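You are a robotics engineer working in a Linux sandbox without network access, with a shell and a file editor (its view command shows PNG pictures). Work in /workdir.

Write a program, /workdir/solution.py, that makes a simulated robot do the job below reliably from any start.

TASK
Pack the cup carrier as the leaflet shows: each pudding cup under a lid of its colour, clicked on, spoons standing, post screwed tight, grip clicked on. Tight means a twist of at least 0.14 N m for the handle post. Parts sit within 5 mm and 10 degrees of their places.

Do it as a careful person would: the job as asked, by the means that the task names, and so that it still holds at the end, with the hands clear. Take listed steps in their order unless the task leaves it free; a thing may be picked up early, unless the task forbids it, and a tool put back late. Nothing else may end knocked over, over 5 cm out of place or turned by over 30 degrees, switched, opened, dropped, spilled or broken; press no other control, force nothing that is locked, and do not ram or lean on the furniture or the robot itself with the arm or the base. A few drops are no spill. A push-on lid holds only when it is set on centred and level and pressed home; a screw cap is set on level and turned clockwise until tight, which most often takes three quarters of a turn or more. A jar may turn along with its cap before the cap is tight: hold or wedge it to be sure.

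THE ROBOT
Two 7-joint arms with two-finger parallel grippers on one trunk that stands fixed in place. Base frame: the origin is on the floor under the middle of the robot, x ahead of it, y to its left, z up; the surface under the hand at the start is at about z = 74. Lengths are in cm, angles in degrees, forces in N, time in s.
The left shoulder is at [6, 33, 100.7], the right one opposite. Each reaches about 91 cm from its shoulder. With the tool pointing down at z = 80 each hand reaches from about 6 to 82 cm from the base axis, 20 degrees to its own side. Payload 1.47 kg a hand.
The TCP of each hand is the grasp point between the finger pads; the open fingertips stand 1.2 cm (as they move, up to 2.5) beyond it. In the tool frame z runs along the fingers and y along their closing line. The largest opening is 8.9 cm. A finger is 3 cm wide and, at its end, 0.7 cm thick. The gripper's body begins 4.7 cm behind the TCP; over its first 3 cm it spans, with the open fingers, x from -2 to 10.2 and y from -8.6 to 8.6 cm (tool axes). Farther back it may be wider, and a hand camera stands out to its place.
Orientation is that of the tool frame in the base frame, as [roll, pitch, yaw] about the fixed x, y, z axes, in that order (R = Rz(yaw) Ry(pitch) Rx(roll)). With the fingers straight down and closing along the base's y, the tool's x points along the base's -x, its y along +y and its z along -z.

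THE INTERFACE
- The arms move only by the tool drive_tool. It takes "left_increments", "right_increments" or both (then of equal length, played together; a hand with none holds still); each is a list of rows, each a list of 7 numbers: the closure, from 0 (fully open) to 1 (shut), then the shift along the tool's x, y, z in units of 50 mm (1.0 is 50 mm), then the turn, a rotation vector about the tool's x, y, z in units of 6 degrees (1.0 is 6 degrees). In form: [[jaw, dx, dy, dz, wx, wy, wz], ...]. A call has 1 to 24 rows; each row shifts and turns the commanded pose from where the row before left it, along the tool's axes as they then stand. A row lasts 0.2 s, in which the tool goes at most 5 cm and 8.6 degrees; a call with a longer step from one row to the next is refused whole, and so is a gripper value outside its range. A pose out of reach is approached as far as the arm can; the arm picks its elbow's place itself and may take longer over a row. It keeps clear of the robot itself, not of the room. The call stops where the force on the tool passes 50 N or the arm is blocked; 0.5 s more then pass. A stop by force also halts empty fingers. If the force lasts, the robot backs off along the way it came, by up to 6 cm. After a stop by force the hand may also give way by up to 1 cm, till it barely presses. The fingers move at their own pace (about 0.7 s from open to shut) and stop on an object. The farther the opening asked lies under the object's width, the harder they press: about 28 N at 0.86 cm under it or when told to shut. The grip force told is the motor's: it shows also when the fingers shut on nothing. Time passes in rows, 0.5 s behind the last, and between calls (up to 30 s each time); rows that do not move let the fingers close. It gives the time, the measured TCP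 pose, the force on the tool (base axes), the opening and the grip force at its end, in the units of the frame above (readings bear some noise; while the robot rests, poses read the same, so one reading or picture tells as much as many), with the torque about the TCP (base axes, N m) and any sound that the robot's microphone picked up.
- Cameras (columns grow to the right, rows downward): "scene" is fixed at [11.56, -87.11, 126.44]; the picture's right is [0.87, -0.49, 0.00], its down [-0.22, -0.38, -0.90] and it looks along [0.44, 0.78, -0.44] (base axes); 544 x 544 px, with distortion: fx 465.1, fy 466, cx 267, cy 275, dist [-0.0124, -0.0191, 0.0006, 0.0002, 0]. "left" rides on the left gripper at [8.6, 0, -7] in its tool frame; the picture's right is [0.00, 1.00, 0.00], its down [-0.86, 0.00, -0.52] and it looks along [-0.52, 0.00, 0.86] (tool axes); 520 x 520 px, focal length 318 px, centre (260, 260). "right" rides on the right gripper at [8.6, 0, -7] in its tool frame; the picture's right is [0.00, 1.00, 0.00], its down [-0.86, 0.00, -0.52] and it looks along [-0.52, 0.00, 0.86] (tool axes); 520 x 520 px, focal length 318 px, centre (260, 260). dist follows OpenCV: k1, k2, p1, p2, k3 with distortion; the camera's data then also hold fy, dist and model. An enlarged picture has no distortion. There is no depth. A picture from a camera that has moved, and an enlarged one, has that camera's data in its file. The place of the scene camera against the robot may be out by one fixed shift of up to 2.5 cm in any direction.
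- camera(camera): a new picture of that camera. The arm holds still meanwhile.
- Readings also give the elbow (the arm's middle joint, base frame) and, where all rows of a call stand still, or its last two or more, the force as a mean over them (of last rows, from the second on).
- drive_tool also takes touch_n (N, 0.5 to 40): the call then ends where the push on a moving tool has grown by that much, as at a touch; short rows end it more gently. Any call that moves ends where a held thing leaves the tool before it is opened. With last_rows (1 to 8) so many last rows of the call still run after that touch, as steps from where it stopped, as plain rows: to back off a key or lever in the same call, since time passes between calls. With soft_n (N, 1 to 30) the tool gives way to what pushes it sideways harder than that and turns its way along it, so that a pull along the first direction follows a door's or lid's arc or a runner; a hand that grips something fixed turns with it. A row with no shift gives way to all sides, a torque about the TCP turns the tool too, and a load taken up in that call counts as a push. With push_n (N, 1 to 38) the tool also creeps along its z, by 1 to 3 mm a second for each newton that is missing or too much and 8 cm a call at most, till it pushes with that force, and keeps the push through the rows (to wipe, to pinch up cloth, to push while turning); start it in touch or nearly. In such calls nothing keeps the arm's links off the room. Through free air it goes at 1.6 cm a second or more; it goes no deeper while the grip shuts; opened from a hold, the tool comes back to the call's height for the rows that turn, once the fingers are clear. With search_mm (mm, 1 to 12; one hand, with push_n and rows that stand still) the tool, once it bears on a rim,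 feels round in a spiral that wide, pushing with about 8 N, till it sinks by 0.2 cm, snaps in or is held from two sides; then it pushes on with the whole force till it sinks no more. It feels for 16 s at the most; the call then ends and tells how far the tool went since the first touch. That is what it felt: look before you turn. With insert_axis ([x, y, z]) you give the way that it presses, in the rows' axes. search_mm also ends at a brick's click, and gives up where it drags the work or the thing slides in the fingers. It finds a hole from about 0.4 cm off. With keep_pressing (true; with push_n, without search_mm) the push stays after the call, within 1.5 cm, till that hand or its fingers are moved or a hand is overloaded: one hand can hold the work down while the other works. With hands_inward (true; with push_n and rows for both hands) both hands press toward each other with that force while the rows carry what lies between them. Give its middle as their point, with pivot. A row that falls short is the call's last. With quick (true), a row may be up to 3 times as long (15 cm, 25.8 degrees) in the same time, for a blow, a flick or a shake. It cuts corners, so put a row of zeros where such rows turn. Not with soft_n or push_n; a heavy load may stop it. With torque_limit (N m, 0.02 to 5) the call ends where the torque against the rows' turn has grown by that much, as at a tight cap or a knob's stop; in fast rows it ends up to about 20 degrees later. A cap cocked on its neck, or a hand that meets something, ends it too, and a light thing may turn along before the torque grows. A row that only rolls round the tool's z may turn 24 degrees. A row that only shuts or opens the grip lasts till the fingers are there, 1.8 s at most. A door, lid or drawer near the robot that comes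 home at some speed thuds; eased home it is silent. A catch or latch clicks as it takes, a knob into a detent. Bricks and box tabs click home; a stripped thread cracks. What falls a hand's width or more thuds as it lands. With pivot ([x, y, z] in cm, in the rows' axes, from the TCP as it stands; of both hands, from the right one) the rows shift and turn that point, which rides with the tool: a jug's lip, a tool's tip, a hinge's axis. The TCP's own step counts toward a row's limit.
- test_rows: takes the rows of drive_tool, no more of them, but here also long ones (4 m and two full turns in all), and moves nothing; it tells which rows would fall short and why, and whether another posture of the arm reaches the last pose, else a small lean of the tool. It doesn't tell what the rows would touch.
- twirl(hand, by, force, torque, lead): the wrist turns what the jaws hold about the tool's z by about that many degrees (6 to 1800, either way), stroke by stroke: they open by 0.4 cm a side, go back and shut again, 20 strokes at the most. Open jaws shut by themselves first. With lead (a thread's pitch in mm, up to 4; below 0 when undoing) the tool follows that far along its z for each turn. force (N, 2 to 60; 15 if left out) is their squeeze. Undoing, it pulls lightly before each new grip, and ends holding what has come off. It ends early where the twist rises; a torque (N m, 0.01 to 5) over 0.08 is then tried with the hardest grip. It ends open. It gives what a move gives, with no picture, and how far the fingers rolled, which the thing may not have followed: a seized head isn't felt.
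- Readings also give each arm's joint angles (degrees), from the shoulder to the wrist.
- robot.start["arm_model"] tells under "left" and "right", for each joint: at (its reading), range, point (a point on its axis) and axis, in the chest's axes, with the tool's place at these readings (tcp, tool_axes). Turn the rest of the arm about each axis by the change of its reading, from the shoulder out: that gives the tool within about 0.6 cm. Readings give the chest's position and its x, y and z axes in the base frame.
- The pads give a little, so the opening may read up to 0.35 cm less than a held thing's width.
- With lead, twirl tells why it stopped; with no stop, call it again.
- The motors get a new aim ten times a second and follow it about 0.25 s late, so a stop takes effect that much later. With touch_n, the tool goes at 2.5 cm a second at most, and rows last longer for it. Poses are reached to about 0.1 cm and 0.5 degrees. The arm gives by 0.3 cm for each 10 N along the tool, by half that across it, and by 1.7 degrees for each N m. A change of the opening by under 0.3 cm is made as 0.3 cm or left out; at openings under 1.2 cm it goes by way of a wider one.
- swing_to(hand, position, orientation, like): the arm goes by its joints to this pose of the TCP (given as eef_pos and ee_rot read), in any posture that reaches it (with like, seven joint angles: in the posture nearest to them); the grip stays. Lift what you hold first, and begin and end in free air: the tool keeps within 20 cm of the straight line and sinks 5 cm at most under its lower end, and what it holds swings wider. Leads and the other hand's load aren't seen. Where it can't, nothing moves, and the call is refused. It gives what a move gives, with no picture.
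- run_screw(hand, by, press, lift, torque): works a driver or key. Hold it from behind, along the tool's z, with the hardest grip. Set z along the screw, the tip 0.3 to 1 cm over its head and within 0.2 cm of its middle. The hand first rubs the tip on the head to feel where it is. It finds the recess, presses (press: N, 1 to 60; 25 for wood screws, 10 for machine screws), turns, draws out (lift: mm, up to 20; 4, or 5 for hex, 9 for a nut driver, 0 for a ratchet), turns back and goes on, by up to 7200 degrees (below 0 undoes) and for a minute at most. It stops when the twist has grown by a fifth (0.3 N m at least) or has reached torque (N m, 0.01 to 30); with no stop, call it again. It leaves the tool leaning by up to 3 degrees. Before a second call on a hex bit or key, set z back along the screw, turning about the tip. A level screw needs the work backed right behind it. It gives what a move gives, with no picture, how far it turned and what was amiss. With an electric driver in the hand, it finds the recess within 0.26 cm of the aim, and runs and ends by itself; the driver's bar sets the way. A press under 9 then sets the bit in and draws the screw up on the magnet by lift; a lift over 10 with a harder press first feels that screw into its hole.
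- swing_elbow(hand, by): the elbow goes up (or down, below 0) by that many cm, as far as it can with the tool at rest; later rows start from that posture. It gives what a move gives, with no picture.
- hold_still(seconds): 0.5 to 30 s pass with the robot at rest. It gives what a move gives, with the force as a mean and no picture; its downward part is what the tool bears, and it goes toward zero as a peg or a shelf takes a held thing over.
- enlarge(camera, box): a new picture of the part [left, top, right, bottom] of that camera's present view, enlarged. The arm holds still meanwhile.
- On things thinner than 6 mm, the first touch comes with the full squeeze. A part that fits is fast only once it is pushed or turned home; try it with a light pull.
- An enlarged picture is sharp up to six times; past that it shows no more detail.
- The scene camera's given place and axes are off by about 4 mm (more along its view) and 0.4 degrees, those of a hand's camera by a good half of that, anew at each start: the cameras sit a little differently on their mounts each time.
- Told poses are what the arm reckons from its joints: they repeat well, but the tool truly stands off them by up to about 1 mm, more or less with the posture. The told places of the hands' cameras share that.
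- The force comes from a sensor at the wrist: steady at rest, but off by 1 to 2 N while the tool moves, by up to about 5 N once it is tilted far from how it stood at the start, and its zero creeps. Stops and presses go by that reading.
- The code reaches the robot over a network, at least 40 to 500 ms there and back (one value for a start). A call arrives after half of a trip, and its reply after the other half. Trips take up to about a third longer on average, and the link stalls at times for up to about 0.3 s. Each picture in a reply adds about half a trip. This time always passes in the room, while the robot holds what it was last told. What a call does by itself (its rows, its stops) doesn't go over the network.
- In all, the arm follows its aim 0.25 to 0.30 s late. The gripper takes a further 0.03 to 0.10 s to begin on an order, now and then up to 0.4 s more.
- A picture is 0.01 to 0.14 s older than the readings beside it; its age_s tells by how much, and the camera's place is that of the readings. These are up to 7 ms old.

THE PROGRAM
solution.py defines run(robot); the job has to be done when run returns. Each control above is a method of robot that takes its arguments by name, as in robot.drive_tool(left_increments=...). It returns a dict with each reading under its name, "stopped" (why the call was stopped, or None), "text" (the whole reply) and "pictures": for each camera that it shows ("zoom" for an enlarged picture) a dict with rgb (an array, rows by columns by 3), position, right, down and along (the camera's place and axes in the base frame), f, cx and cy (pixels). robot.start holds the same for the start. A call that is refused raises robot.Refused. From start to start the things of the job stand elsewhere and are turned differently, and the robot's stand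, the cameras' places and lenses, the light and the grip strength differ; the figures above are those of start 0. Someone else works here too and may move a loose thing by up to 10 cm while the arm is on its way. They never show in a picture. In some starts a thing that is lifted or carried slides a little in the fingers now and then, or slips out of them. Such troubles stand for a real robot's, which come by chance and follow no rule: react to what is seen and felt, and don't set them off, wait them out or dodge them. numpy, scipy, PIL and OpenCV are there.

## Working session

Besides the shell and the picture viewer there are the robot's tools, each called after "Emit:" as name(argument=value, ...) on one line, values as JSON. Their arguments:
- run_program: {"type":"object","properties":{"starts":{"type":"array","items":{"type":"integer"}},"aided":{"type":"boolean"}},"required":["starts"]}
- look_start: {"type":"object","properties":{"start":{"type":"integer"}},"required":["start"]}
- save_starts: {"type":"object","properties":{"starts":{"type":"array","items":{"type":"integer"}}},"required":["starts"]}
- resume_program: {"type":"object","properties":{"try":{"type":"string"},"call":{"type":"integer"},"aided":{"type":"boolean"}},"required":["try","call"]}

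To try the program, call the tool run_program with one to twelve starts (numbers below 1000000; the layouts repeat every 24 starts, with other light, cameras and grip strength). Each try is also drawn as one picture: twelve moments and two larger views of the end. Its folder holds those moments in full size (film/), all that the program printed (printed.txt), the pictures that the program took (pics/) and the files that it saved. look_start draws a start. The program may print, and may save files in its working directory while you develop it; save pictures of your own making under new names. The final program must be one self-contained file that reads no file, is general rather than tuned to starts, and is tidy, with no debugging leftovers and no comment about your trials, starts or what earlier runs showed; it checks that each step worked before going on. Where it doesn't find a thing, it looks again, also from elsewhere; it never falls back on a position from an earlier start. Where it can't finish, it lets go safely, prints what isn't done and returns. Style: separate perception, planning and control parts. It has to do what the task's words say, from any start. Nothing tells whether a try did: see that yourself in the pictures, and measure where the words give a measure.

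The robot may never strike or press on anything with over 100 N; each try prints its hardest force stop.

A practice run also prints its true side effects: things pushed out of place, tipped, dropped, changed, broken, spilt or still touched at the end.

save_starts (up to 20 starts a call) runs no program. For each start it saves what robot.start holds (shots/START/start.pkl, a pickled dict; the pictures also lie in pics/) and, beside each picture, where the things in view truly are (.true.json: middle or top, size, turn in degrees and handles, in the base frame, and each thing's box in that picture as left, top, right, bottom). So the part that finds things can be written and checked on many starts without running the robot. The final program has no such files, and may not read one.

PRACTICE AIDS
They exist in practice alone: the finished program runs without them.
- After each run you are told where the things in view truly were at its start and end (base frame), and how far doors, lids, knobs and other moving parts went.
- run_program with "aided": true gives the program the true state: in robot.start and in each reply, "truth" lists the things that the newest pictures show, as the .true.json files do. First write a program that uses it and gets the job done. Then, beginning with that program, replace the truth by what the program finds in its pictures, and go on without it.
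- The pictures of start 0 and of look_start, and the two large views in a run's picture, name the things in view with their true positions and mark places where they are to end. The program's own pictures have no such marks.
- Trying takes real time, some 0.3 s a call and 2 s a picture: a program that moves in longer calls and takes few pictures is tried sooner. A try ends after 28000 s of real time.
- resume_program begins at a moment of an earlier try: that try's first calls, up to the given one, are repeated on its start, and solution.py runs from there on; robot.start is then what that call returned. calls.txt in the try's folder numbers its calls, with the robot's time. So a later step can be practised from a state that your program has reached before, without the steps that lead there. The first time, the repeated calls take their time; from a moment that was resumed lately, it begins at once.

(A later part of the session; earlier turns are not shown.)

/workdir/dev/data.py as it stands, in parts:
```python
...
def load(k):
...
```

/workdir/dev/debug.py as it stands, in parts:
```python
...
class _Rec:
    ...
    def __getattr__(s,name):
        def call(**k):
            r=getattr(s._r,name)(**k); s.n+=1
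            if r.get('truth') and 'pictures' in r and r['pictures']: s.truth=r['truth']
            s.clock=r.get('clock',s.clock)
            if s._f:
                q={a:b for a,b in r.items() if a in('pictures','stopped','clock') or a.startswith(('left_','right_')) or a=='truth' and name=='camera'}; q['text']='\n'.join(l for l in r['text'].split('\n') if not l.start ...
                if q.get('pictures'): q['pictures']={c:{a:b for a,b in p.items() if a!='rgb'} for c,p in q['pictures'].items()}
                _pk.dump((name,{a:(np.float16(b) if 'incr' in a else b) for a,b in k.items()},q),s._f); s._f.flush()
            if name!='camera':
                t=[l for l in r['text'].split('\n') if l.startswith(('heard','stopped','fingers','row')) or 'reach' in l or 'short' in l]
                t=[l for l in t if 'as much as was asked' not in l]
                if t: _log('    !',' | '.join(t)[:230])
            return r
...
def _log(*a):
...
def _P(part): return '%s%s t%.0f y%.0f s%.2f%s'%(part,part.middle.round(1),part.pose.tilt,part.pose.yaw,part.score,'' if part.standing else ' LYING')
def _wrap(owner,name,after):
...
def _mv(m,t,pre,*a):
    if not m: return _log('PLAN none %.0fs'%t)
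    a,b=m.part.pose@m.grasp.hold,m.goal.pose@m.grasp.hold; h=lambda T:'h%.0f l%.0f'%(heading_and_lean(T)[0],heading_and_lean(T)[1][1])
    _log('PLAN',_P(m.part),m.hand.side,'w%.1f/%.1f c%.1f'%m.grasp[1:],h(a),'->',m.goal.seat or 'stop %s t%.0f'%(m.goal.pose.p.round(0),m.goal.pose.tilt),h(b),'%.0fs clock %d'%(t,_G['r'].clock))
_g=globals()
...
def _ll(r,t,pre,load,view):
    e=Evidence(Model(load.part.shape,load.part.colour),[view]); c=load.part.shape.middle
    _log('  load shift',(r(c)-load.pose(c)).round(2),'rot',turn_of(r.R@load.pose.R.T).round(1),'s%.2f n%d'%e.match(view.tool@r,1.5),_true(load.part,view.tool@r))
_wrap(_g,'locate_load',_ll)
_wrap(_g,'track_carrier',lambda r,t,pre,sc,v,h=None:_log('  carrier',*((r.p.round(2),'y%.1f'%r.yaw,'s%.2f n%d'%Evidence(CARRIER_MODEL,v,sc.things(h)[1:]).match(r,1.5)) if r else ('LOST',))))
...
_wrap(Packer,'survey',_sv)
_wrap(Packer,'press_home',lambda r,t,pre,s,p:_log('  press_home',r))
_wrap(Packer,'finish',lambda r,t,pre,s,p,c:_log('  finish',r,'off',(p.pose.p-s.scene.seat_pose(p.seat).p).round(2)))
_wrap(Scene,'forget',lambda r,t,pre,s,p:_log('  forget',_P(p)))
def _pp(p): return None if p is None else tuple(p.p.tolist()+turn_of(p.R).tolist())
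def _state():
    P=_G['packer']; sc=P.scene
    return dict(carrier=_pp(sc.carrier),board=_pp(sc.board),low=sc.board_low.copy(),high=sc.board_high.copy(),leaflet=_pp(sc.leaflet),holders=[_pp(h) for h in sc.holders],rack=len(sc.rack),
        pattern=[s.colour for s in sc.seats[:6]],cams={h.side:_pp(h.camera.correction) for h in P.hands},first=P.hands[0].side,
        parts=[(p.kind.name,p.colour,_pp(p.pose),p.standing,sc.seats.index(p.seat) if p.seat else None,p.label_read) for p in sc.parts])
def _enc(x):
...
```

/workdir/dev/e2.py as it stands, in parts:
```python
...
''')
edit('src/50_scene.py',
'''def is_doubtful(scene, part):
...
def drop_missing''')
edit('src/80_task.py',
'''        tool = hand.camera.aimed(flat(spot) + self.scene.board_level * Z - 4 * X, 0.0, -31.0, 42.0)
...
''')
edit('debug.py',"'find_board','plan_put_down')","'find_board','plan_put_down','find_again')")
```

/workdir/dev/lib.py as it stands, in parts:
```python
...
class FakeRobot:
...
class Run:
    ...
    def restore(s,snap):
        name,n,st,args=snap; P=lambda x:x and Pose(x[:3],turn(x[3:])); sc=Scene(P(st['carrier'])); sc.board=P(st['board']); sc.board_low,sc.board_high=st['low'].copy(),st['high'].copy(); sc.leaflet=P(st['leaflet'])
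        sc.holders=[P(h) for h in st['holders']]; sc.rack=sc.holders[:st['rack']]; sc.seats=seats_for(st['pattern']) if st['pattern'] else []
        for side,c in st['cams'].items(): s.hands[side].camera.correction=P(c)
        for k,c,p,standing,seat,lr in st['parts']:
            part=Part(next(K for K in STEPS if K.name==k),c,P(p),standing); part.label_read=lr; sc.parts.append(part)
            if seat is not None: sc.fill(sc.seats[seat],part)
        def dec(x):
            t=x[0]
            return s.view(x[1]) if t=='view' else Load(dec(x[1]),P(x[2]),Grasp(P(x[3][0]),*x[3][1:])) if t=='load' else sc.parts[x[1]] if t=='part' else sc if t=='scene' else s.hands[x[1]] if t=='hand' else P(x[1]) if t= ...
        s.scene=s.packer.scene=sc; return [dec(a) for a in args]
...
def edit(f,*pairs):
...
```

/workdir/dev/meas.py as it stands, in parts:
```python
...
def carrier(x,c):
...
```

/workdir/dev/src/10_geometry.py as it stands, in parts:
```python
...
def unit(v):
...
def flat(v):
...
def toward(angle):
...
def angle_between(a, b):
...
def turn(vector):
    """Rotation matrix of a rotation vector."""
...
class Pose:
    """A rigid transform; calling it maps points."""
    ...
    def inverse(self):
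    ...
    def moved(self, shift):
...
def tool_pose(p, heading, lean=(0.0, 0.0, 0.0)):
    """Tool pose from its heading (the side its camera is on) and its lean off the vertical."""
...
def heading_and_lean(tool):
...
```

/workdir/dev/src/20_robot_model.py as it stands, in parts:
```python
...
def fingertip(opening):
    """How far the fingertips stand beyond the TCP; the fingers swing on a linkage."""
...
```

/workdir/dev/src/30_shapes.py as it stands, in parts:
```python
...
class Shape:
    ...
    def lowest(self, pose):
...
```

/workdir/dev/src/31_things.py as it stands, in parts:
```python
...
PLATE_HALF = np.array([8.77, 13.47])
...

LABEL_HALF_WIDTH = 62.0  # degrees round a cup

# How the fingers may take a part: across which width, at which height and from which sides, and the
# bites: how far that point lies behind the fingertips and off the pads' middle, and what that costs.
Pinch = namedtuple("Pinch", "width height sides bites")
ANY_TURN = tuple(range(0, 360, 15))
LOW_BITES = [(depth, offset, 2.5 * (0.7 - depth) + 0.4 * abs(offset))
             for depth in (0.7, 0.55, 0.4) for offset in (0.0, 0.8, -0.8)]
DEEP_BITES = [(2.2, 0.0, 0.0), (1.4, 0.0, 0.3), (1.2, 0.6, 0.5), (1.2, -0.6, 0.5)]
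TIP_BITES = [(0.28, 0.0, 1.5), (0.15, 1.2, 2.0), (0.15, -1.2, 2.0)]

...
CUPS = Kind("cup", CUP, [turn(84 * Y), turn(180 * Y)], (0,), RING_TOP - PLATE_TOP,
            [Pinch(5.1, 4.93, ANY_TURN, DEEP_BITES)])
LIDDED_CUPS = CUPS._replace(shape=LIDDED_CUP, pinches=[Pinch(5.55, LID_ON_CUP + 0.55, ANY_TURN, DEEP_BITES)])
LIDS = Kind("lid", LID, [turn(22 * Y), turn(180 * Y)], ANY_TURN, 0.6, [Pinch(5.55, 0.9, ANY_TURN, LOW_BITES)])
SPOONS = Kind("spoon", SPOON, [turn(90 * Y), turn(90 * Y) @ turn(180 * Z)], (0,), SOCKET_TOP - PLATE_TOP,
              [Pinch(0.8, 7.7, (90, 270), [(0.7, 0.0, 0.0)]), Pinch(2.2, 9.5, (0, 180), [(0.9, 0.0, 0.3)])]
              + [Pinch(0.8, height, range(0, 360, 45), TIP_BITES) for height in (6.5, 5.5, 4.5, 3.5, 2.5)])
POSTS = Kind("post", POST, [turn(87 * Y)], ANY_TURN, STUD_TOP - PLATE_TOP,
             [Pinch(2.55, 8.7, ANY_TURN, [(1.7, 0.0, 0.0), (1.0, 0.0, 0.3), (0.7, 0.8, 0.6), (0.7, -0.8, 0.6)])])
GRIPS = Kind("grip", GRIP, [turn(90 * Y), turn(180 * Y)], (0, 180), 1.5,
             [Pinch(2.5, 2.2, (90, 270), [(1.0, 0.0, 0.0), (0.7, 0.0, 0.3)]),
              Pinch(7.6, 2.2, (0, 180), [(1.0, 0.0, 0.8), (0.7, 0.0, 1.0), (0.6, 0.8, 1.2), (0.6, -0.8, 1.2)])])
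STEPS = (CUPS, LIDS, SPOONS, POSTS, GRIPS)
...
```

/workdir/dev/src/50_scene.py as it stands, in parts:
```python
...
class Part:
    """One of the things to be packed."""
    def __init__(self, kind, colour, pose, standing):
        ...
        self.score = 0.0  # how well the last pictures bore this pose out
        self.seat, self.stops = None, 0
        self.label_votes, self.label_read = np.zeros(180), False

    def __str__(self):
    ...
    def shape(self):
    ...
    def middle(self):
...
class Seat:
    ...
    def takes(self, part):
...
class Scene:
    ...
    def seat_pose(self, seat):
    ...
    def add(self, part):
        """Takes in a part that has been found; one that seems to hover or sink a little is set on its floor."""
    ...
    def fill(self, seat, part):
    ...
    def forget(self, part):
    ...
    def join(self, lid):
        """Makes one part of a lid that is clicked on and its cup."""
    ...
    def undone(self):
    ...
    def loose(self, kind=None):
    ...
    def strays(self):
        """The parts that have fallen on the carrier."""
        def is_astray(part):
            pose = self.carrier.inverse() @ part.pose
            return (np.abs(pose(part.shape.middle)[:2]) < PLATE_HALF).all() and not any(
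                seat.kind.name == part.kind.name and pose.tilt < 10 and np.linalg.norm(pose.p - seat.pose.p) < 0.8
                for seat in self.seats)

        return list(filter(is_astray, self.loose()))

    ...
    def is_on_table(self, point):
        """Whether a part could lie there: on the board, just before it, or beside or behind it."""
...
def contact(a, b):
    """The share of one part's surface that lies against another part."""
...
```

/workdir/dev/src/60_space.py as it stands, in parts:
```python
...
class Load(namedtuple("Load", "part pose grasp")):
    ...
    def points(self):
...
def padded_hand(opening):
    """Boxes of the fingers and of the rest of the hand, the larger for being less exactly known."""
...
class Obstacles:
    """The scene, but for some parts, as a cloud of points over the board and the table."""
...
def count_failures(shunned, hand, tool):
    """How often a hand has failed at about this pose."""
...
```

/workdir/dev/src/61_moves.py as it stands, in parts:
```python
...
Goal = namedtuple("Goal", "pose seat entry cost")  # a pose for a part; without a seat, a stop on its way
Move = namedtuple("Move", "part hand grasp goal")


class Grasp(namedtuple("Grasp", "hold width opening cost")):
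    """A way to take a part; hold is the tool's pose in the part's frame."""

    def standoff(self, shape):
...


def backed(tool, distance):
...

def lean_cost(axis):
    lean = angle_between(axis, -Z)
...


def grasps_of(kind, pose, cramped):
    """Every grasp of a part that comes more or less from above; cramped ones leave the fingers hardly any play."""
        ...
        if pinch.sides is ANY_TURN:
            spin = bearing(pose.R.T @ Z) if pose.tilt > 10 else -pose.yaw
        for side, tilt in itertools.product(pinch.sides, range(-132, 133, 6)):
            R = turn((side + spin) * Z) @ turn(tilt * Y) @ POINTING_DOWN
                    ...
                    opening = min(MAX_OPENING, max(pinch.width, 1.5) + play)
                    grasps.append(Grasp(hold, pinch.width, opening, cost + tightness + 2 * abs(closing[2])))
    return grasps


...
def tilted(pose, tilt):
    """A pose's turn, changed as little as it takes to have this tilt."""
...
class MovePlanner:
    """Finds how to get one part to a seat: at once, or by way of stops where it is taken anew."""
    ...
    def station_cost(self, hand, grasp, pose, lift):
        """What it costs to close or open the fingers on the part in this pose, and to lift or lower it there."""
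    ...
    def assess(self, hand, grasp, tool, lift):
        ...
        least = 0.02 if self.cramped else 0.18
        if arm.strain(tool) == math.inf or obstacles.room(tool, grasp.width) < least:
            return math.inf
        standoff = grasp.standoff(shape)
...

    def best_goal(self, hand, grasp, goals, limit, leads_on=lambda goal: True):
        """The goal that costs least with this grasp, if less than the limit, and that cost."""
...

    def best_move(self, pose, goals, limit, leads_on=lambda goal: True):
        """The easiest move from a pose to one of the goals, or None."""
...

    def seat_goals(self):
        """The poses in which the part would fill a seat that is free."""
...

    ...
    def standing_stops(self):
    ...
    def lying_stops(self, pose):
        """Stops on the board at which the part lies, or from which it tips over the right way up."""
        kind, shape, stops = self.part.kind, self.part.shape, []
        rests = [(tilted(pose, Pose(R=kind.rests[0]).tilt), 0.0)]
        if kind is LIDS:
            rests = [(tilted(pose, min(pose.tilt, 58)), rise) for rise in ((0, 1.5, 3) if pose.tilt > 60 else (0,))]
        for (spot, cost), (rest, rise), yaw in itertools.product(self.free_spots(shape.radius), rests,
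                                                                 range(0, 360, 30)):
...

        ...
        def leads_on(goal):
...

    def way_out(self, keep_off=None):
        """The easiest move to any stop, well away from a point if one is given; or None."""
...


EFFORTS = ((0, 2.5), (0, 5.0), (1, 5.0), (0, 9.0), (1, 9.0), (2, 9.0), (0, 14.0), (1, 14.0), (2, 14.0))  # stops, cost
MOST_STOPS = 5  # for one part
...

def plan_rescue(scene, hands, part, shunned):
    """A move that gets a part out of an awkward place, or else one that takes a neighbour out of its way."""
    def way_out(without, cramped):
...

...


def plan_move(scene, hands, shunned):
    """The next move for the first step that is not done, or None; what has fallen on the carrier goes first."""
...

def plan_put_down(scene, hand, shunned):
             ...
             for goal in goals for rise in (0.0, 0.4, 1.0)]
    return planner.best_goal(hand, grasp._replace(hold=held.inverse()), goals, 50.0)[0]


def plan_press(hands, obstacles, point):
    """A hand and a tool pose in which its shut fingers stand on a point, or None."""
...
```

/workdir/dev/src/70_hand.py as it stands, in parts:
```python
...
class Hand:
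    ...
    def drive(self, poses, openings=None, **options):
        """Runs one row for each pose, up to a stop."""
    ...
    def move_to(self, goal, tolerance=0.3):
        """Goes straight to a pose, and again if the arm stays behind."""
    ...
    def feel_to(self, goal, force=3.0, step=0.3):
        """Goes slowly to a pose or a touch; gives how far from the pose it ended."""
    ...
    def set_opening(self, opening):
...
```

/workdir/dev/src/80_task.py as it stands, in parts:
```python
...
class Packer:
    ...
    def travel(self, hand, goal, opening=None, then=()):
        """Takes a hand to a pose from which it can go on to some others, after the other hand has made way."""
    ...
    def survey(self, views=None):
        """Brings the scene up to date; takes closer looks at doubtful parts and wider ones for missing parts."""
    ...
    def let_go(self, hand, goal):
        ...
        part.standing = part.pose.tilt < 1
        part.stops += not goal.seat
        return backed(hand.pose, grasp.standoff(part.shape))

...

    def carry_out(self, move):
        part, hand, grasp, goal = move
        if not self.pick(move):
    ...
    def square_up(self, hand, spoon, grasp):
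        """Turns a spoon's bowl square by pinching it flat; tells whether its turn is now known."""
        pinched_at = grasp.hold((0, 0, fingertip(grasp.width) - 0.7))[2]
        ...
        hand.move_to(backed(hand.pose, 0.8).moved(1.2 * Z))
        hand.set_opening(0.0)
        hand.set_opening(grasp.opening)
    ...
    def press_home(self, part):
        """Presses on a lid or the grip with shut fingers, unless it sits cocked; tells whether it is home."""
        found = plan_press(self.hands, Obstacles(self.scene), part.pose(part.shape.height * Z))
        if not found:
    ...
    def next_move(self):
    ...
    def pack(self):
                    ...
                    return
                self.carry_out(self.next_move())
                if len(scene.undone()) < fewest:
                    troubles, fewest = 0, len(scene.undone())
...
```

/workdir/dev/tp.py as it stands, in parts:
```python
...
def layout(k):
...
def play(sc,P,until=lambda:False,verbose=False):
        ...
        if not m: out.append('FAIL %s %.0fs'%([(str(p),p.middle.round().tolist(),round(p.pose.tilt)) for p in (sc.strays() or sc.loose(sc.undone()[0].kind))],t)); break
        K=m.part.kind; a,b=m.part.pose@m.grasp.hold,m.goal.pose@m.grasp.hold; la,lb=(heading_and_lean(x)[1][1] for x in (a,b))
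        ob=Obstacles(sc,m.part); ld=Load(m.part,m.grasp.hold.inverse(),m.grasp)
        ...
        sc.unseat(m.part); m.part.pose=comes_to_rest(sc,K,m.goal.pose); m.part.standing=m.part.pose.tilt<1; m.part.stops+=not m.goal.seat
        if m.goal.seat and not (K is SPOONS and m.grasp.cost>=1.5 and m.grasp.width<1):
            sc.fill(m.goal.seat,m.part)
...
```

```bash
cd /workdir/dev; cat > td.py <<'P'
"""offline planner test with dropped parts: td.py CASE..."""
from tp import *
def upto(k,nseats):
    sc=layout(k); P=Packer(FakeRobot(k))
    for s in sc.seats[:nseats]:
        c=[p for p in sc.loose() if s.takes(p)]; c.sort(key=lambda p:p.middle[1])
        p=c[0] if c else Part(s.kind,s.colour or ('teal' if s.kind is SPOONS else None),None,True)
        if not c: sc.parts.append(p)
        p.pose=sc.seat_pose(s); p.standing=True; sc.fill(s,p)
        if s.kind is LIDS: sc.join(p)
    return sc,P
def drop(sc,K,xy,floor,R,colour=None):
    c=[p for p in sc.loose(K) if any(s.takes(p) for s in sc.undone())]
    p=c[0] if c else Part(K,next(s for s in sc.undone() if s.kind is K).colour or ('teal' if K is SPOONS else None),None,False)
    if not c: sc.parts.append(p)
    q=Pose((0,0,0),R); p.pose=q.moved(sc.carrier((*xy,floor))-flat(q(K.shape.middle))-K.shape.lowest(q)*Z); p.standing=False
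    for o in sc.loose():
        if o is not p and contact(p,o)>0: sc.forget(o)
    return p
L=lambda yaw,t=90:turn(yaw*Z)@turn(t*Y)
CASES=dict(
 cup3=(3,5,CUPS,(19.3,29.7),-1.6,L(-8,84)), cup3b=(3,5,CUPS,(19.3,24),-1.6,L(90,84)), cup3c=(3,5,CUPS,(19.3,24),-1.6,L(180,84)),
 cupon=(2,2,CUPS,(-3,-4),2.8,L(40,84)), cupinv=(2,2,CUPS,(-3,22),0,L(40,180)),
 lid4=(8,8,LIDS,(0.1,4.7),0.8,L(0,0)), lid4b=(2,8,LIDS,(0,-4.1),0.8,L(0,0)), lidtop=(2,7,LIDS,(-1,-4),5.82,L(0,0)), lidinv=(2,7,LIDS,(-3,22),0,L(0,180)),
 lidinvtop=(2,7,LIDS,(-4.5,-4),5.82,L(0,180)), lidedge=(2,7,LIDS,(0,-8),0.8,L(0,85)), lidlean=(2,7,LIDS,(-9.5,0),0,L(180,55)),
 sp4=(4,14,SPOONS,(7.0,25.8),0,L(90)), spfree=(2,14,SPOONS,(-4,24),0,L(30)), spfree2=(0,14,SPOONS,(-4,24),0,L(200)), spx=(7,14,SPOONS,(0.8,4.0),0.8,L(180)),
 spy=(7,14,SPOONS,(0.9,-4),0.8,L(90)), sptop=(7,14,SPOONS,(-1,4),6.8,L(40)), spside=(2,14,SPOONS,(-10.2,2),0,L(90)), spback=(2,14,SPOONS,(12,0),0,L(90)),
 post=(2,18,POSTS,(0,-25),0,L(30,87)), post2=(0,18,POSTS,(5,-22),0,L(200,87)), posttop=(2,18,POSTS,(-3,-4),6.8,L(70,87)),
 gripinv=(2,19,GRIPS,(0,-25),0,L(30,180)), griptop=(2,19,GRIPS,(-4,-4),6.8,L(10,90)),
)
for name in sys.argv[1:]:
    k,n,K,xy,fl,R=CASES[name]; sc,P=upto(k,n); p=drop(sc,K,xy,fl,R); T0=time.time()
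    n,out=play(sc,P,lambda:p.seat or p not in sc.parts,True)
    print(name,'%d moves %.0fs'%(n,time.time()-T0),', '.join(out),flush=True)
P
(timeout 570 python3 td.py cup3 cupon cupinv lid4 lidtop lidinv lidinvtop lidlean post post2 posttop gripinv griptop > /tmp/tp_a.txt 2>&1 &  timeout 570 python3 td.py sp4 spfree spfree2 sptop spside spback spx spy > /tmp/tp_b.txt 2>&1; wait); cat /tmp/tp_a.txt /tmp/tp_b.txt | cut -c1-300
```

```text
cup3 2 moves 8s Lcup>stop84 -29/-29, Lcup -42/42
cupon 1 moves 0s Lcup 24/-59
cupinv 4 moves 2s Lcup 0/0, Lcup 0/0, Lcup 0/0, FAIL [('pink cup', [58.0, 24.0, 78.0], 180)] 2s
lid4 10 moves 337s Lcup>stop0 -5/-5 106s, Lcup>stop0 0/0 96s, Rcup>stop0 0/0 86s, Rcup>stop0 0/0 38s, Rlid>stop0 0/0, Rcup 0/0, Rcup 0/0, Lcup -5/-5, Rcup -11/-11, Rlid 0/0
lidtop 1 moves 1s Llid 0/0
lidinv 3 moves 5s Rlid 0/0, Rlid 0/0, FAIL [('yellow lid', [58.0, 24.0, 76.0], 180)] 4s
lidinvtop 8 moves 162s Lcup>stop0 0/0 91s, Lcup>stop0 0/0 64s, Llid>stop57 48/-67, Lcup 0/0, Lcup 0/0, Rlid 0/0, Rlid 0/0, Llid 0/0
lidlean 3 moves 2s Rlid 0/0, Rlid 0/0, Rlid -43/11
post 2 moves 1s Rpost>stop0 8/-78, Lpost 0/0
post2 2 moves 1s Rpost>stop0 -8/77, Rpost 0/0
posttop 3 moves 4s Lpost>stop87 2/2, Lpost>stop0 8/-78, Lpost 0/0
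gripinv 1 moves 0s FAIL [('grip', [61.0, -23.0, 77.0], 180)] 0s
griptop 2 moves 1s Lgrip>stop90 0/0, Lgrip -42/48
sp4 4 moves 7s Lspoon 0/0, Lspoon -17/-17, Lspoon 0/0, FAIL [('spoon', [68.0, 13.0, 76.0], 90)] 4s
spfree 5 moves 3s Lspoon 0/0, Lspoon 0/0, Lspoon 0/0, Lspoon>stop0 0/-90, Lspoon 0/0
spfree2 5 moves 4s Lspoon 0/0, Lspoon 11/11, Lspoon 0/0, Lspoon>stop0 -60/29, Lspoon 0/0
sptop 6 moves 6s Rspoon>stop90 0/0, Lspoon -11/-11, Rspoon -29/-29, Lspoon 0/0, Lspoon -60/29, Rspoon 0/0
spside 4 moves 8s Lspoon 0/0, Lspoon 0/0, Lspoon 0/0, FAIL [('spoon', [51.0, 4.0, 76.0], 90)] 8s
spback 26 moves 69s Lspoon 0/0, Lspoon 0/0, Lspoon 0/0, Lspoon>stop0 0/0, Lspoon 0/0, Lspoon>stop0 0/0, Lspoon 0/0, Lspoon>stop0 0/0, Lspoon 0/0, Lspoon>stop0 0/0, Lspoon 0/0, Lspoon>stop0 0/0, Lspoon 0/0, Lspoon>stop0 0/0, Rcup>stop0 0/0, Rcup 0/0, Rcup>stop0 0/0, Rcup 0/0, Rcup>stop0 0/0, Rcup 0/0
spx 10 moves 26s Lcup>stop0 0/0 12s, Rcup>stop0 0/0, Rspoon>stop90 0/0, Rcup 0/0, Rcup 0/0, Lspoon -11/-11, Rspoon -29/-29, Lspoon 0/0, Rspoon>stop0 -42/48, Lspoon 0/0
spy 7 moves 88s Rcup>stop0 0/0 37s, Rcup>stop0 0/0 35s, Lspoon>stop0 -30/59! 9s, Rcup 0/0, Rcup 0/0, Lspoon -11/-11, Lspoon -23/-23
```

```bash
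cd /workdir/dev; python3 - <<'P'
from lib import edit
edit('src/31_things.py',
'''LABEL_HALF_WIDTH = 62.0  # degrees round a cup
''','''LABEL_HALF_WIDTH = 62.0  # degrees round a cup
SPOON_NECK, SPOON_BOWL = 7.7, 9.5  # heights
''',
'''TIP_BITES =''','''CORNER_BITES = [(0.55, 0.0, 1.5), (0.55, 0.9, 1.5), (0.55, -0.9, 1.5)]
TIP_BITES =''',
'[Pinch(5.1, 4.93, ANY_TURN, DEEP_BITES)])','[Pinch(5.1, 4.93, ANY_TURN, DEEP_BITES), Pinch(4.25, 0.9, ANY_TURN, CORNER_BITES)])',
'0.6, [Pinch(5.55, 0.9, ANY_TURN, LOW_BITES)])','0.6,\n            [Pinch(5.55, 0.9, ANY_TURN, LOW_BITES), Pinch(5.55, 0.4, ANY_TURN, CORNER_BITES)])',
'''[Pinch(0.8, 7.7, (90, 270), [(0.7, 0.0, 0.0)]), Pinch(2.2, 9.5, (0, 180), [(0.9, 0.0, 0.3)])]''',
'''[Pinch(0.8, SPOON_NECK, (90, 270), [(0.7, 0.0, 0.0)]),
               Pinch(2.2, SPOON_BOWL, (0, 180), [(0.9, 0.0, 0.3)])]''',
'''             [Pinch(2.5, 2.2, (90, 270), [(1.0, 0.0, 0.0), (0.7, 0.0, 0.3)]),
''','''             [Pinch(2.5, 2.2, (90, 270), [(1.0, 0.0, 0.0), (0.7, 0.0, 0.3)]), Pinch(2.45, 0.5, (0, 180), CORNER_BITES),
''')
edit('src/50_scene.py',
'''        self.seat, self.stops = None, 0
''','''        self.seat, self.stops = None, 0
        self.is_hemmed_in = False  # other parts are being taken out of its way
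''',
'''        """The parts that have fallen on the carrier."""
        def is_astray(part):
            pose = self.carrier.inverse() @ part.pose
            return (np.abs(pose(part.shape.middle)[:2]) < PLATE_HALF).all() and not any(
''','''        """The parts that have fallen on the carrier or are hemmed in."""
        def is_astray(part):
            pose = self.carrier.inverse() @ part.pose
            return part.is_hemmed_in or (np.abs(pose(part.shape.middle)[:2]) < PLATE_HALF).all() and not any(
''')
edit('src/61_moves.py',
'''Move = namedtuple("Move", "part hand grasp goal")
''','''Move = namedtuple("Move", "part hand grasp goal")
Slide = namedtuple("Slide", "part hand tool shift")  # with shut fingers on top of the part
''',
'"hold width opening cost"','"hold width opening cost height"',
'''                    grasps.append(Grasp(hold, pinch.width, opening, cost + tightness + 2 * abs(closing[2])))
''','''                    cost += tightness + 2 * abs(closing[2])
                    grasps.append(Grasp(hold, pinch.width, opening, cost, pinch.height))
''',
'((0, 1.5, 3) if','((0, 2, 4) if',
('    def way_out(self, keep_off=None):','EFFORTS ='),'''    def way_out(self, pose, keep_off=None):
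        """The easiest move from a pose to any stop, well away from a point if one is given; or None."""
        goals = self.standing_stops()
        if pose.tilt > 10 or self.part.kind is SPOONS:
            goals += self.lying_stops(pose)
        goals = [goal for goal in goals if keep_off is None or np.linalg.norm(flat(goal.pose.p - keep_off)) > 14]
        return self.best_move(pose, goals, 25.0)


''',
('def plan_rescue','def plan_move'),'''def plan_slide(planner):
    """How to slide a part to where it can be taken, or None."""
    scene, part, obstacles = planner.scene, planner.part, planner.obstacles
    surface = part.pose(part.shape.surface)
    spot = part.pose(SPOON_BOWL * Z) if part.kind is SPOONS else part.middle
    top = flat(spot) + surface[np.linalg.norm((surface - spot)[:, :2], axis=1) < 1.2, 2].max() * Z
    floor = scene.floor(spot)
    if floor is None or surface[:, 2].min() > floor + 0.4 or part.standing and part.kind is not LIDS:
        return None
    tall = cKDTree(obstacles.points[obstacles.points[:, 2] > floor + 0.3])
    least = min(0.3, tall.query(surface)[0].min() - 0.05)
    shifts = [length * toward(direction) for length in (3, 6) for direction in range(0, 360, 30)]
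    shifts = [shift for shift in shifts if scene.floor(spot + shift) == floor and scene.is_on_table(spot + 1.5 * shift)
              and all(tall.query(surface + t * shift)[0].min() > least for t in np.linspace(0.1, 1, 10))]
    for shift in sorted(shifts, key=lambda shift: -np.minimum(tall.query(surface + shift)[0], 6).mean())[:6]:
        press = plan_press(planner.hands, obstacles, top + 0.3 * unit(shift), shift)
        if press and not count_failures(planner.shunned, *press) and planner.way_out(part.pose.moved(shift)):
            return Slide(part, *press, shift)
    return None


def plan_clearing(scene, hands, part, shunned, cramped):
    """A move that takes away one of the neighbours that keep a part from being taken, or None."""
    def is_free_without(others):
        return MovePlanner(scene, hands, part, shunned, (), others, cramped).way_out(part.pose) is not None

    footprint = cKDTree(part.pose(part.shape.surface)[:, :2])
    gaps = {other: footprint.query(other.pose(other.shape.surface)[:, :2])[0].min() for other in scene.parts
            if other is not part and (other.colour or not other.seat)}
    blockers = sorted((other for other in gaps if gaps[other] < 10), key=gaps.get, reverse=True)
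    if not blockers or not is_free_without(blockers):
        return None
    for other in list(blockers):
        if len(blockers) > 1 and is_free_without([blocker for blocker in blockers if blocker is not other]):
            blockers.remove(other)
    for blocker in blockers[::-1]:
        move = MovePlanner(scene, hands, blocker, shunned).way_out(blocker.pose, part.middle)
        if move:
            part.is_hemmed_in = True
            return move
    return None


def plan_rescue(scene, hands, part, shunned):
    """A move or slide that gets a part out of an awkward place or makes room for that, or None."""
    planner = MovePlanner(scene, hands, part, shunned)
    return (planner.way_out(part.pose) or plan_slide(planner)
            or plan_clearing(scene, hands, part, shunned, False)
            or MovePlanner(scene, hands, part, shunned, cramped=True).way_out(part.pose)
            or plan_clearing(scene, hands, part, shunned, True))


''',
('def plan_press',None),'''def plan_press(hands, obstacles, point, shift=0 * X):
    """A hand and a tool pose in which its shut fingers stand on a point and can go on by a shift, or None."""
    options = []
    for (rank, hand), heading, lean in itertools.product(enumerate(hands), ANY_TURN, (0, -8, -16, -28)):
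        tool = backed(tool_pose(point, heading, lean * Y), fingertip(0.0))
        way = [tool.moved(step) for step in (3 * Z, 0 * Z, shift / 2, shift)]
        strain = max(hand.arm.strain(pose) for pose in way)
        if strain < math.inf:
            room = min(obstacles.room(pose, 0.0) for pose in way)
            if room > 0.1:
                options.append((strain + 0.7 * rank - lean / 6 + 2 * max(0.0, 0.7 - room), hand, tool))
    return min(options, key=lambda option: option[0])[1:] if options else None
''')
edit('src/80_task.py',
'''        part.stops += not goal.seat
''','''        part.stops, part.is_hemmed_in = part.stops + (not goal.seat), False
''',
'''    def carry_out(self, move):
''','''    def slide(self, part, hand, tool, shift):
        """Slides a part along under the shut fingers, and finds it anew."""
        self.travel(hand, tool.moved(3 * Z), 0.0, [tool, tool.moved(shift)])
        self.shunned.append((hand, tool))
        self.scene.forget(part)
        hand.move_to(tool.moved(Z), 0.1)
        if hand.feel_to(tool.moved(-0.7 * Z)) < 1.3:
            start = hand.pose.moved(-0.15 * Z)
            hand.drive([start.moved(t * shift) for t in np.linspace(0, 1, 15)], touch_n=15.0)
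        hand.move_to(hand.pose.moved(3 * Z))
        self.survey()

    def carry_out(self, move):
''',
('        """Turns a spoon\'s bowl square','        hand.set_opening(0.0)'),'''        """Turns a spoon's bowl square by pinching it flat; tells whether it is known to be square."""
        if grasp.height != SPOON_NECK:
            return grasp.height == SPOON_BOWL
        hand.move_to(hand.pose.moved(2 * Z))
''',
'plan_press(self.hands, Obstacles(self.scene), part.pose','plan_press(self.hands, Obstacles(self.scene, part), part.pose',
'''                self.carry_out(self.next_move())
''','''                move = self.next_move()
                if isinstance(move, Slide):
                    self.slide(*move)
                else:
                    self.carry_out(move)
''')
edit('tp.py','''        K=m.part.kind; a,b=''','''        if isinstance(m,Slide): out.append('slide %s l%d %.0fs'%(m.shift.round(),heading_and_lean(m.tool)[1][1],t)); m.part.pose=m.part.pose.moved(m.shift); m.part.is_hemmed_in=False; continue
        m.part.is_hemmed_in=False
        K=m.part.kind; a,b=''','m.grasp.cost>=1.5 and m.grasp.width<1','m.grasp.height<7')
edit('debug.py',"""    a,b=m.part.pose@m.grasp.hold""","""    if isinstance(m,Slide): return _log('PLAN slide',_P(m.part),m.hand.side,m.shift.round(1),'%.0fs'%t)
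    a,b=m.part.pose@m.grasp.hold""","m.grasp[1:],h(a)","m.grasp[1:4],h(a)",
"(p.kind.name,p.colour,","('lidded' if p.kind is LIDDED_CUPS else p.kind.name,p.colour,",
"""c=load.part.shape.middle
""","""c=load.part.shape.middle
    if r is None: return _log('  load NOT SEEN')
""",
"lambda r,t,pre,s,p:_log('  forget',_P(p))","lambda r,t,pre,s,p:_sys._getframe(2).f_code.co_name!='join' and _log('  forget',_P(p))",
"_wrap(Packer,'press_home'","_wrap(Hand,'untwist',lambda r,t,pre,h:_log('  untwist',h.side,'-> %.0f'%h.twist))\n_wrap(Hand,'can_follow',lambda r,t,pre,h,p:r or _log('  cannot follow',h.side,'twist %.0f'%h.twist))\n_wrap(Packer,'press_home'",
"if name!='camera':","if name not in('camera','test_rows'):")
edit('lib.py',"next(K for K in STEPS if K.name==k)","LIDDED_CUPS if k=='lidded' else next(K for K in STEPS if K.name==k)")
P
(timeout 570 python3 td.py cup3b cup3c cupinv lidinv gripinv lidedge  > /tmp/tp_a.txt 2>&1 &  timeout 570 python3 td.py sp4 spside spback spy lid4b > /tmp/tp_b.txt 2>&1; wait); cat /tmp/tp_a.txt /tmp/tp_b.txt | cut -c1-300
```

```text
cup3b 4 moves 26s Lspoon>stop90 -66/23 19s, slide [3. 5. 0.] l-27 2s, Lcup>stop84 0/0, Lcup -54/29
cup3c 3 moves 9s Lspoon>stop90 -66/23, Lcup>stop84 -29/-30, Lcup -42/42
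cupinv 4 moves 23s Lcup 0/0, Lcup 0/0, Lcup 0/0, FAIL [('pink cup', [58.0, 24.0, 78.0], 180)] 22s
lidinv 3 moves 10s Rlid 0/0, Rlid 0/0, FAIL [('yellow lid', [58.0, 24.0, 76.0], 180)] 9s
gripinv 1 moves 3s FAIL [('grip', [61.0, -23.0, 77.0], 180)] 3s
lidedge 4 moves 9s Llid>stop58 0/-26, Rlid 0/0, Rlid 0/0, Llid 0/0
sp4 6 moves 6s Lspoon 0/0, Lspoon -17/-17, Lspoon 0/0, slide [-6.  0.  0.] l0 2s, Lspoon>stop0 0/-90, Lspoon 0/0
spside 4 moves 10s Lspoon 0/0, Lspoon 0/0, Lspoon 0/0, FAIL [('spoon', [51.0, 4.0, 76.0], 90)] 10s
spback 8 moves 9s Lspoon 0/0, Lspoon 0/0, Lspoon 0/0, Lspoon>stop0 0/0, slide [3. 5. 0.] l-7 1s, Lspoon 0/0, Lspoon>stop0 23/-66, Lspoon 0/0
spy 7 moves 63s Rcup>stop0 0/0 29s, Rcup>stop0 0/0 23s, Lspoon>stop0 -30/59!, Rcup 0/0, Rcup 0/0, Lspoon -11/-11, Lspoon -23/-23
lid4b 5 moves 439s Lcup>stop0 0/0 345s, Llid>stop0 0/0! 92s, Lcup 0/0, Rlid 0/0, Llid 0/0
```

```bash
cd /workdir/dev; python3 - <<'P'
from lib import edit
edit('src/61_moves.py','range(-132, 133, 6)','range(-180, 180, 6)',
'if pose.tilt > 10 else -pose.yaw','if 10 < pose.tilt < 170 else 0.0 if pose.tilt > 90 else -pose.yaw')
P
(timeout 500 python3 td.py cupinv lidinv gripinv  > /tmp/tp_a.txt 2>&1 &
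timeout 300 python3 - <<'P'
import sys; sys.argv=['x']
from td import *
k,n,K,xy,fl,R=CASES['spside']; sc,P=upto(k,n); p=drop(sc,K,xy,fl,R); print(play(sc,P,lambda:p.seat,True))
pl=MovePlanner(sc,P.hands,p,[]); surface=p.pose(p.shape.surface); spot=p.pose(9.5*Z); top=flat(spot)+surface[np.linalg.norm((surface-spot)[:,:2],axis=1)<1.2,2].max()*Z
print(sc.carrier.p,top,sc.floor(spot))
for L in(3,6):
  for d in (150,180,210):
    sh=L*toward(d); print(L,d,plan_press(P.hands,pl.obstacles,top+.3*unit(sh),sh) is not None,pl.way_out(p.pose.moved(sh)) is not None)
P
wait); cat /tmp/tp_a.txt
```

```text
(4, ['Lspoon 0/0', 'Lspoon 0/0', 'Lspoon 0/0', "FAIL [('spoon', [51.0, 4.0, 76.0], 90)] 15s"])
[61.   2.  75.6] [50.8   7.95 76.15] 75.6
3 150 False False
3 180 False False
3 210 False False
6 150 False True
6 180 False True
6 210 False True
cupinv 6 moves 18s Lcup 0/0, Lcup 0/0, Lcup 0/0, Lcup>stop84 23/-70 11s, Lcup>stop0 11/-72, Rcup 0/0
lidinv 3 moves 16s Rlid 0/0, Rlid 0/0, FAIL [('yellow lid', [58.0, 24.0, 76.0], 180)] 15s
gripinv 1 moves 13s FAIL [('grip', [61.0, -23.0, 77.0], 180)] 13s
```

```bash
cd /workdir/dev; python3 - <<'P'
from lib import edit
edit('src/31_things.py','Pinch(2.45, 0.5, (0, 180), CORNER_BITES)','Pinch(7.6, 2.0, (0, 180), CORNER_BITES)')
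edit('src/61_moves.py',
('        rests = [(tilted(pose, Pose(R','        for (spot, cost), (rest, rise)'),'''        rests = [(tilted(pose, Pose(R=kind.rests[0]).tilt), rise) for rise in (0.0, 0.7)]
        if kind is LIDS:
            rests = [(tilted(pose, min(pose.tilt, 62)), rise) for rise in ((0, 2, 4.5) if pose.tilt > 65 else (0,))]
''',
'''        return MovePlanner(scene, hands, part, shunned, (), others, cramped).way_out(part.pose) is not None
''','''        planner = MovePlanner(scene, hands, part, shunned, (), others, cramped)
        return bool(planner.way_out(part.pose) or not cramped and plan_slide(planner))
''')
edit('src/50_scene.py',
('        """The parts that have fallen on','        return list(filter'),'''        """The parts that have fallen on the carrier or against it, or are hemmed in."""
        def is_astray(part):
            pose = self.carrier.inverse() @ part.pose
            near = np.abs(pose(part.shape.middle)[:2]) < PLATE_HALF + (0.0 if part.standing else 4.0)
            return part.is_hemmed_in or near.all() and not any(
                seat.kind.name == part.kind.name and pose.tilt < 10 and np.linalg.norm(pose.p - seat.pose.p) < 0.8
                for seat in self.seats)

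''')
P
(timeout 500 python3 td.py lidinv gripinv  > /tmp/tp_a.txt 2>&1 & timeout 500 python3 td.py spside spback sptop > /tmp/tp_b.txt 2>&1; wait); cat /tmp/tp_a.txt /tmp/tp_b.txt | cut -c1-250
```

```text
lidinv 6 moves 73s Rlid 0/0, Rlid 0/0, Lspoon>stop90 -59/30 52s, slide [-6.  0.  0.] l0 12s, Llid>stop61 29/-86, Llid 0/0
gripinv 1 moves 23s FAIL [('grip', [61.0, -23.0, 77.0], 180)] 23s
spside 6 moves 10s slide [-6.  0.  0.] l0 5s, Lspoon 0/0, Lspoon 0/0, Lspoon 0/0, Lspoon>stop0 36/-53, Lspoon 0/0
spback 6 moves 4s slide [3. 5. 0.] l-7 2s, Lspoon 0/0, Lspoon 0/0, Lspoon 0/0, Lspoon>stop0 23/-66, Lspoon 0/0
sptop 6 moves 7s Rspoon>stop90 0/0, Lspoon -11/-11, Rspoon -29/-29, Lspoon 0/0, Lspoon -53/36, Rspoon 0/0
```

```bash
cd /workdir/dev; python3 - <<'P'
from lib import edit
edit('src/61_moves.py',
'''        for (spot, cost), (rest, rise), yaw''','''        if pose.tilt > 150:
            rests.append((tilted(pose, 180), 0.0))
        for (spot, cost), (rest, rise), yaw''')
P
(timeout 500 python3 td.py lidinv > /tmp/tp_a.txt 2>&1 &
timeout 300 python3 - <<'P'
import sys; sys.argv=['x']
from td import *
k,n,K,xy,fl,R=CASES['gripinv']; sc,P=upto(k,n); p=drop(sc,K,xy,fl,R)
pl=MovePlanner(sc,P.hands,p,[],sc.undone()); ok={}
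for g in grasps_of(K,p.pose,False):
    T=p.pose@g.hold
    if min(pl.station_cost(h,g,p.pose,3) for h in P.hands)<99: ok.setdefault((g.width,g.height),set()).add(round(heading_and_lean(T)[1][1]))
print({k:sorted(v) for k,v in ok.items()})
m=pl.best_move(p.pose,pl.lying_stops(p.pose)[:24],30); print(m and (m.goal.pose.tilt,m.grasp[1:]))
P
wait); cat /tmp/tp_a.txt
```

```text
{(2.5, 2.2): [0], (7.6, 2.0): [-54, -48, -42, -36, -30, -24, -18, -12, -6, 0, 6, 12, 18, 24, 30], (7.6, 2.2): [-12, -6, 0, 6, 12]}
None
```

```bash
cd /workdir/dev; timeout 300 python3 - <<'P'
import sys; sys.argv=['x']
from td import *
k,n,K,xy,fl,R=CASES['gripinv']; sc,P=upto(k,n); p=drop(sc,K,xy,fl,R)
pl=MovePlanner(sc,P.hands,p,[],sc.undone()); ok={}
G=[g for g in grasps_of(K,p.pose,False) if g.height==2.0 and g.cost<2]
S=pl.lying_stops(p.pose); print(len(S),[ (s.pose.p.round(1).tolist(),round(s.pose.tilt)) for s in S[:36:12]])
for g in G:
    a=round(heading_and_lean(p.pose@g.hold)[1][1])
    if min(pl.station_cost(h,g,p.pose,3) for h in P.hands)<99 and abs(a)>20:
        for s in S[:24]:
            T=s.pose@g.hold; b=round(heading_and_lean(T)[1][1])
            if abs(b)<70: ok.setdefault((a,b),[]).append((min(h.arm.strain(T) for h in P.hands),pl.obstacles.room(T,7.6),min(pl.station_cost(h,g,s.pose,1.5) for h in P.hands)))
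for k,v in sorted(ok.items()): v=np.array(v); print(k,v[:,0].min().round(1),v[:,1].max().round(1),v[:,2].min())
P
```

```text
360 [([58.3, -22.6, 76.8], 90), ([58.3, -22.6, 77.6], 90), ([59.6, -21.9, 78.6], 180)]
(24, -66) 0.0 -1.0 inf
```

```bash
cd /workdir/dev; python3 - <<'P'
from lib import edit
edit('src/61_moves.py',
'for rise in (0.0, 0.7)]','for rise in (0.0, 0.7, 1.4)]',
('def lean_cost','def grasps_of'),'''def lean_cost(rise):
    """What it costs to work with fingers whose direction has this upward part."""
    lean = np.degrees(np.arccos(np.clip(-rise, -1, 1)))
    return np.minimum(lean / 25, (lean / 25) ** 2) + lean / 100 + np.where(rise > 0.05, math.inf, 0.0)


''',
('    def best_goal(','    def seat_goals'),'''    def estimator(self, goals):
        """A function that tells for a grasp the least that each of these goals can cost."""
        ups = np.array([goal.pose.R[2] for goal in goals])
        heights = np.array([goal.pose.p[2] for goal in goals]) - self.scene.board_level
        costs = np.array([goal.cost for goal in goals])

        def estimates(grasp):
            lowest = heights + (ups @ grasp.hold(padded_hand(round(grasp.width, 1))[1]).T).min(1)
            return np.where(lowest > 0.04, costs + lean_cost(ups @ grasp.hold.axis), math.inf)

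        return estimates

    def best_goal(self, hand, grasp, goals, estimates, limit, leads_on=lambda goal: True):
        """The goal that costs least with this grasp, if less than the limit, and that cost."""
        best = None
        for i in np.argsort(estimates, kind="stable"):
            if estimates[i] >= limit - self.GAIN * bool(best):
                break
            goal = goals[i]
            if goal.seat and self.part.kind is POSTS and angle_between(grasp.hold.axis, -Z) > 3:
                continue
            cost = estimates[i] + self.station_cost(hand, grasp, goal.pose, goal.entry + 1.5)
            if cost < limit and leads_on(goal):
                best, limit = goal, cost
        return best, limit

    def best_move(self, pose, goals, limit, leads_on=lambda goal: True):
        """The easiest move from a pose to one of the goals, or None."""
        if not goals:
            return None
        best, lift, estimates = None, self.part.kind.entry + 1.5, self.estimator(goals)
        options = [(grasp.cost + lean_cost(pose.R[2] @ grasp.hold.axis), grasp)
                   for grasp in grasps_of(self.part.kind, pose, self.cramped)]
        options = [(cost + estimates(grasp).min(), cost, grasp) for cost, grasp in options if cost < limit]
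        for least, cost, grasp in sorted(options, key=lambda option: option[0]):
            if least >= limit:
                break
            for rank, hand in enumerate(self.hands):
                picking = cost + 0.2 * rank + self.station_cost(hand, grasp, pose, lift)
                if picking + least - cost < limit:
                    goal, placing = self.best_goal(hand, grasp, goals, estimates(grasp), limit - picking, leads_on)
                    if goal:
                        best, limit = Move(self.part, hand, grasp, goal), picking + placing - self.GAIN
        return best

''',
'''        if arm.strain(tool) == math.inf or obstacles.room(tool, grasp.width) < least:
''','''        if obstacles.room(tool, grasp.width) < least or arm.strain(tool) == math.inf:
''',
'''    return planner.best_goal(hand, grasp._replace(hold=held.inverse()), goals, 50.0)[0]
''','''    grasp = grasp._replace(hold=held.inverse())
    return planner.best_goal(hand, grasp, goals, planner.estimator(goals)(grasp), 50.0)[0] if goals else None
''')
P
(timeout 400 python3 td.py lidinv > /tmp/tp_a.txt 2>&1 & timeout 400 python3 td.py gripinv cupinv > /tmp/tp_b.txt 2>&1; timeout 200 python3 tp.py 3 10 >> /tmp/tp_b.txt 2>&1; wait); cat /tmp/tp_a.txt /tmp/tp_b.txt | cut -c1-250
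```

```text
gripinv 6 moves 115s Rgrip>stop180 0/0 29s, Rgrip>stop180 0/0 29s, Rgrip>stop180 0/0 29s, Rgrip>stop180 0/0 28s, Rgrip>stop180 0/0, FAIL [('grip', [60.0, -22.0, 77.0], 180)] 0s
3 24 moves 104s Lcup>stop0 11/-72, Lcup>stop84 -29/-29, Lcup>stop0 5/-77, Rlid>stop29 -18/-18 8s, Lspoon>stop0 -11/-11 37s, Lspoon -23/-23 25s
10 21 moves 54s Lcup>stop84 -29/-30, Lcup>stop0 11/-72, Lspoon -23/-23 10s, Lspoon -23/-23 9s, Rgrip>stop90 -24/-24, Lgrip 30/-59
```

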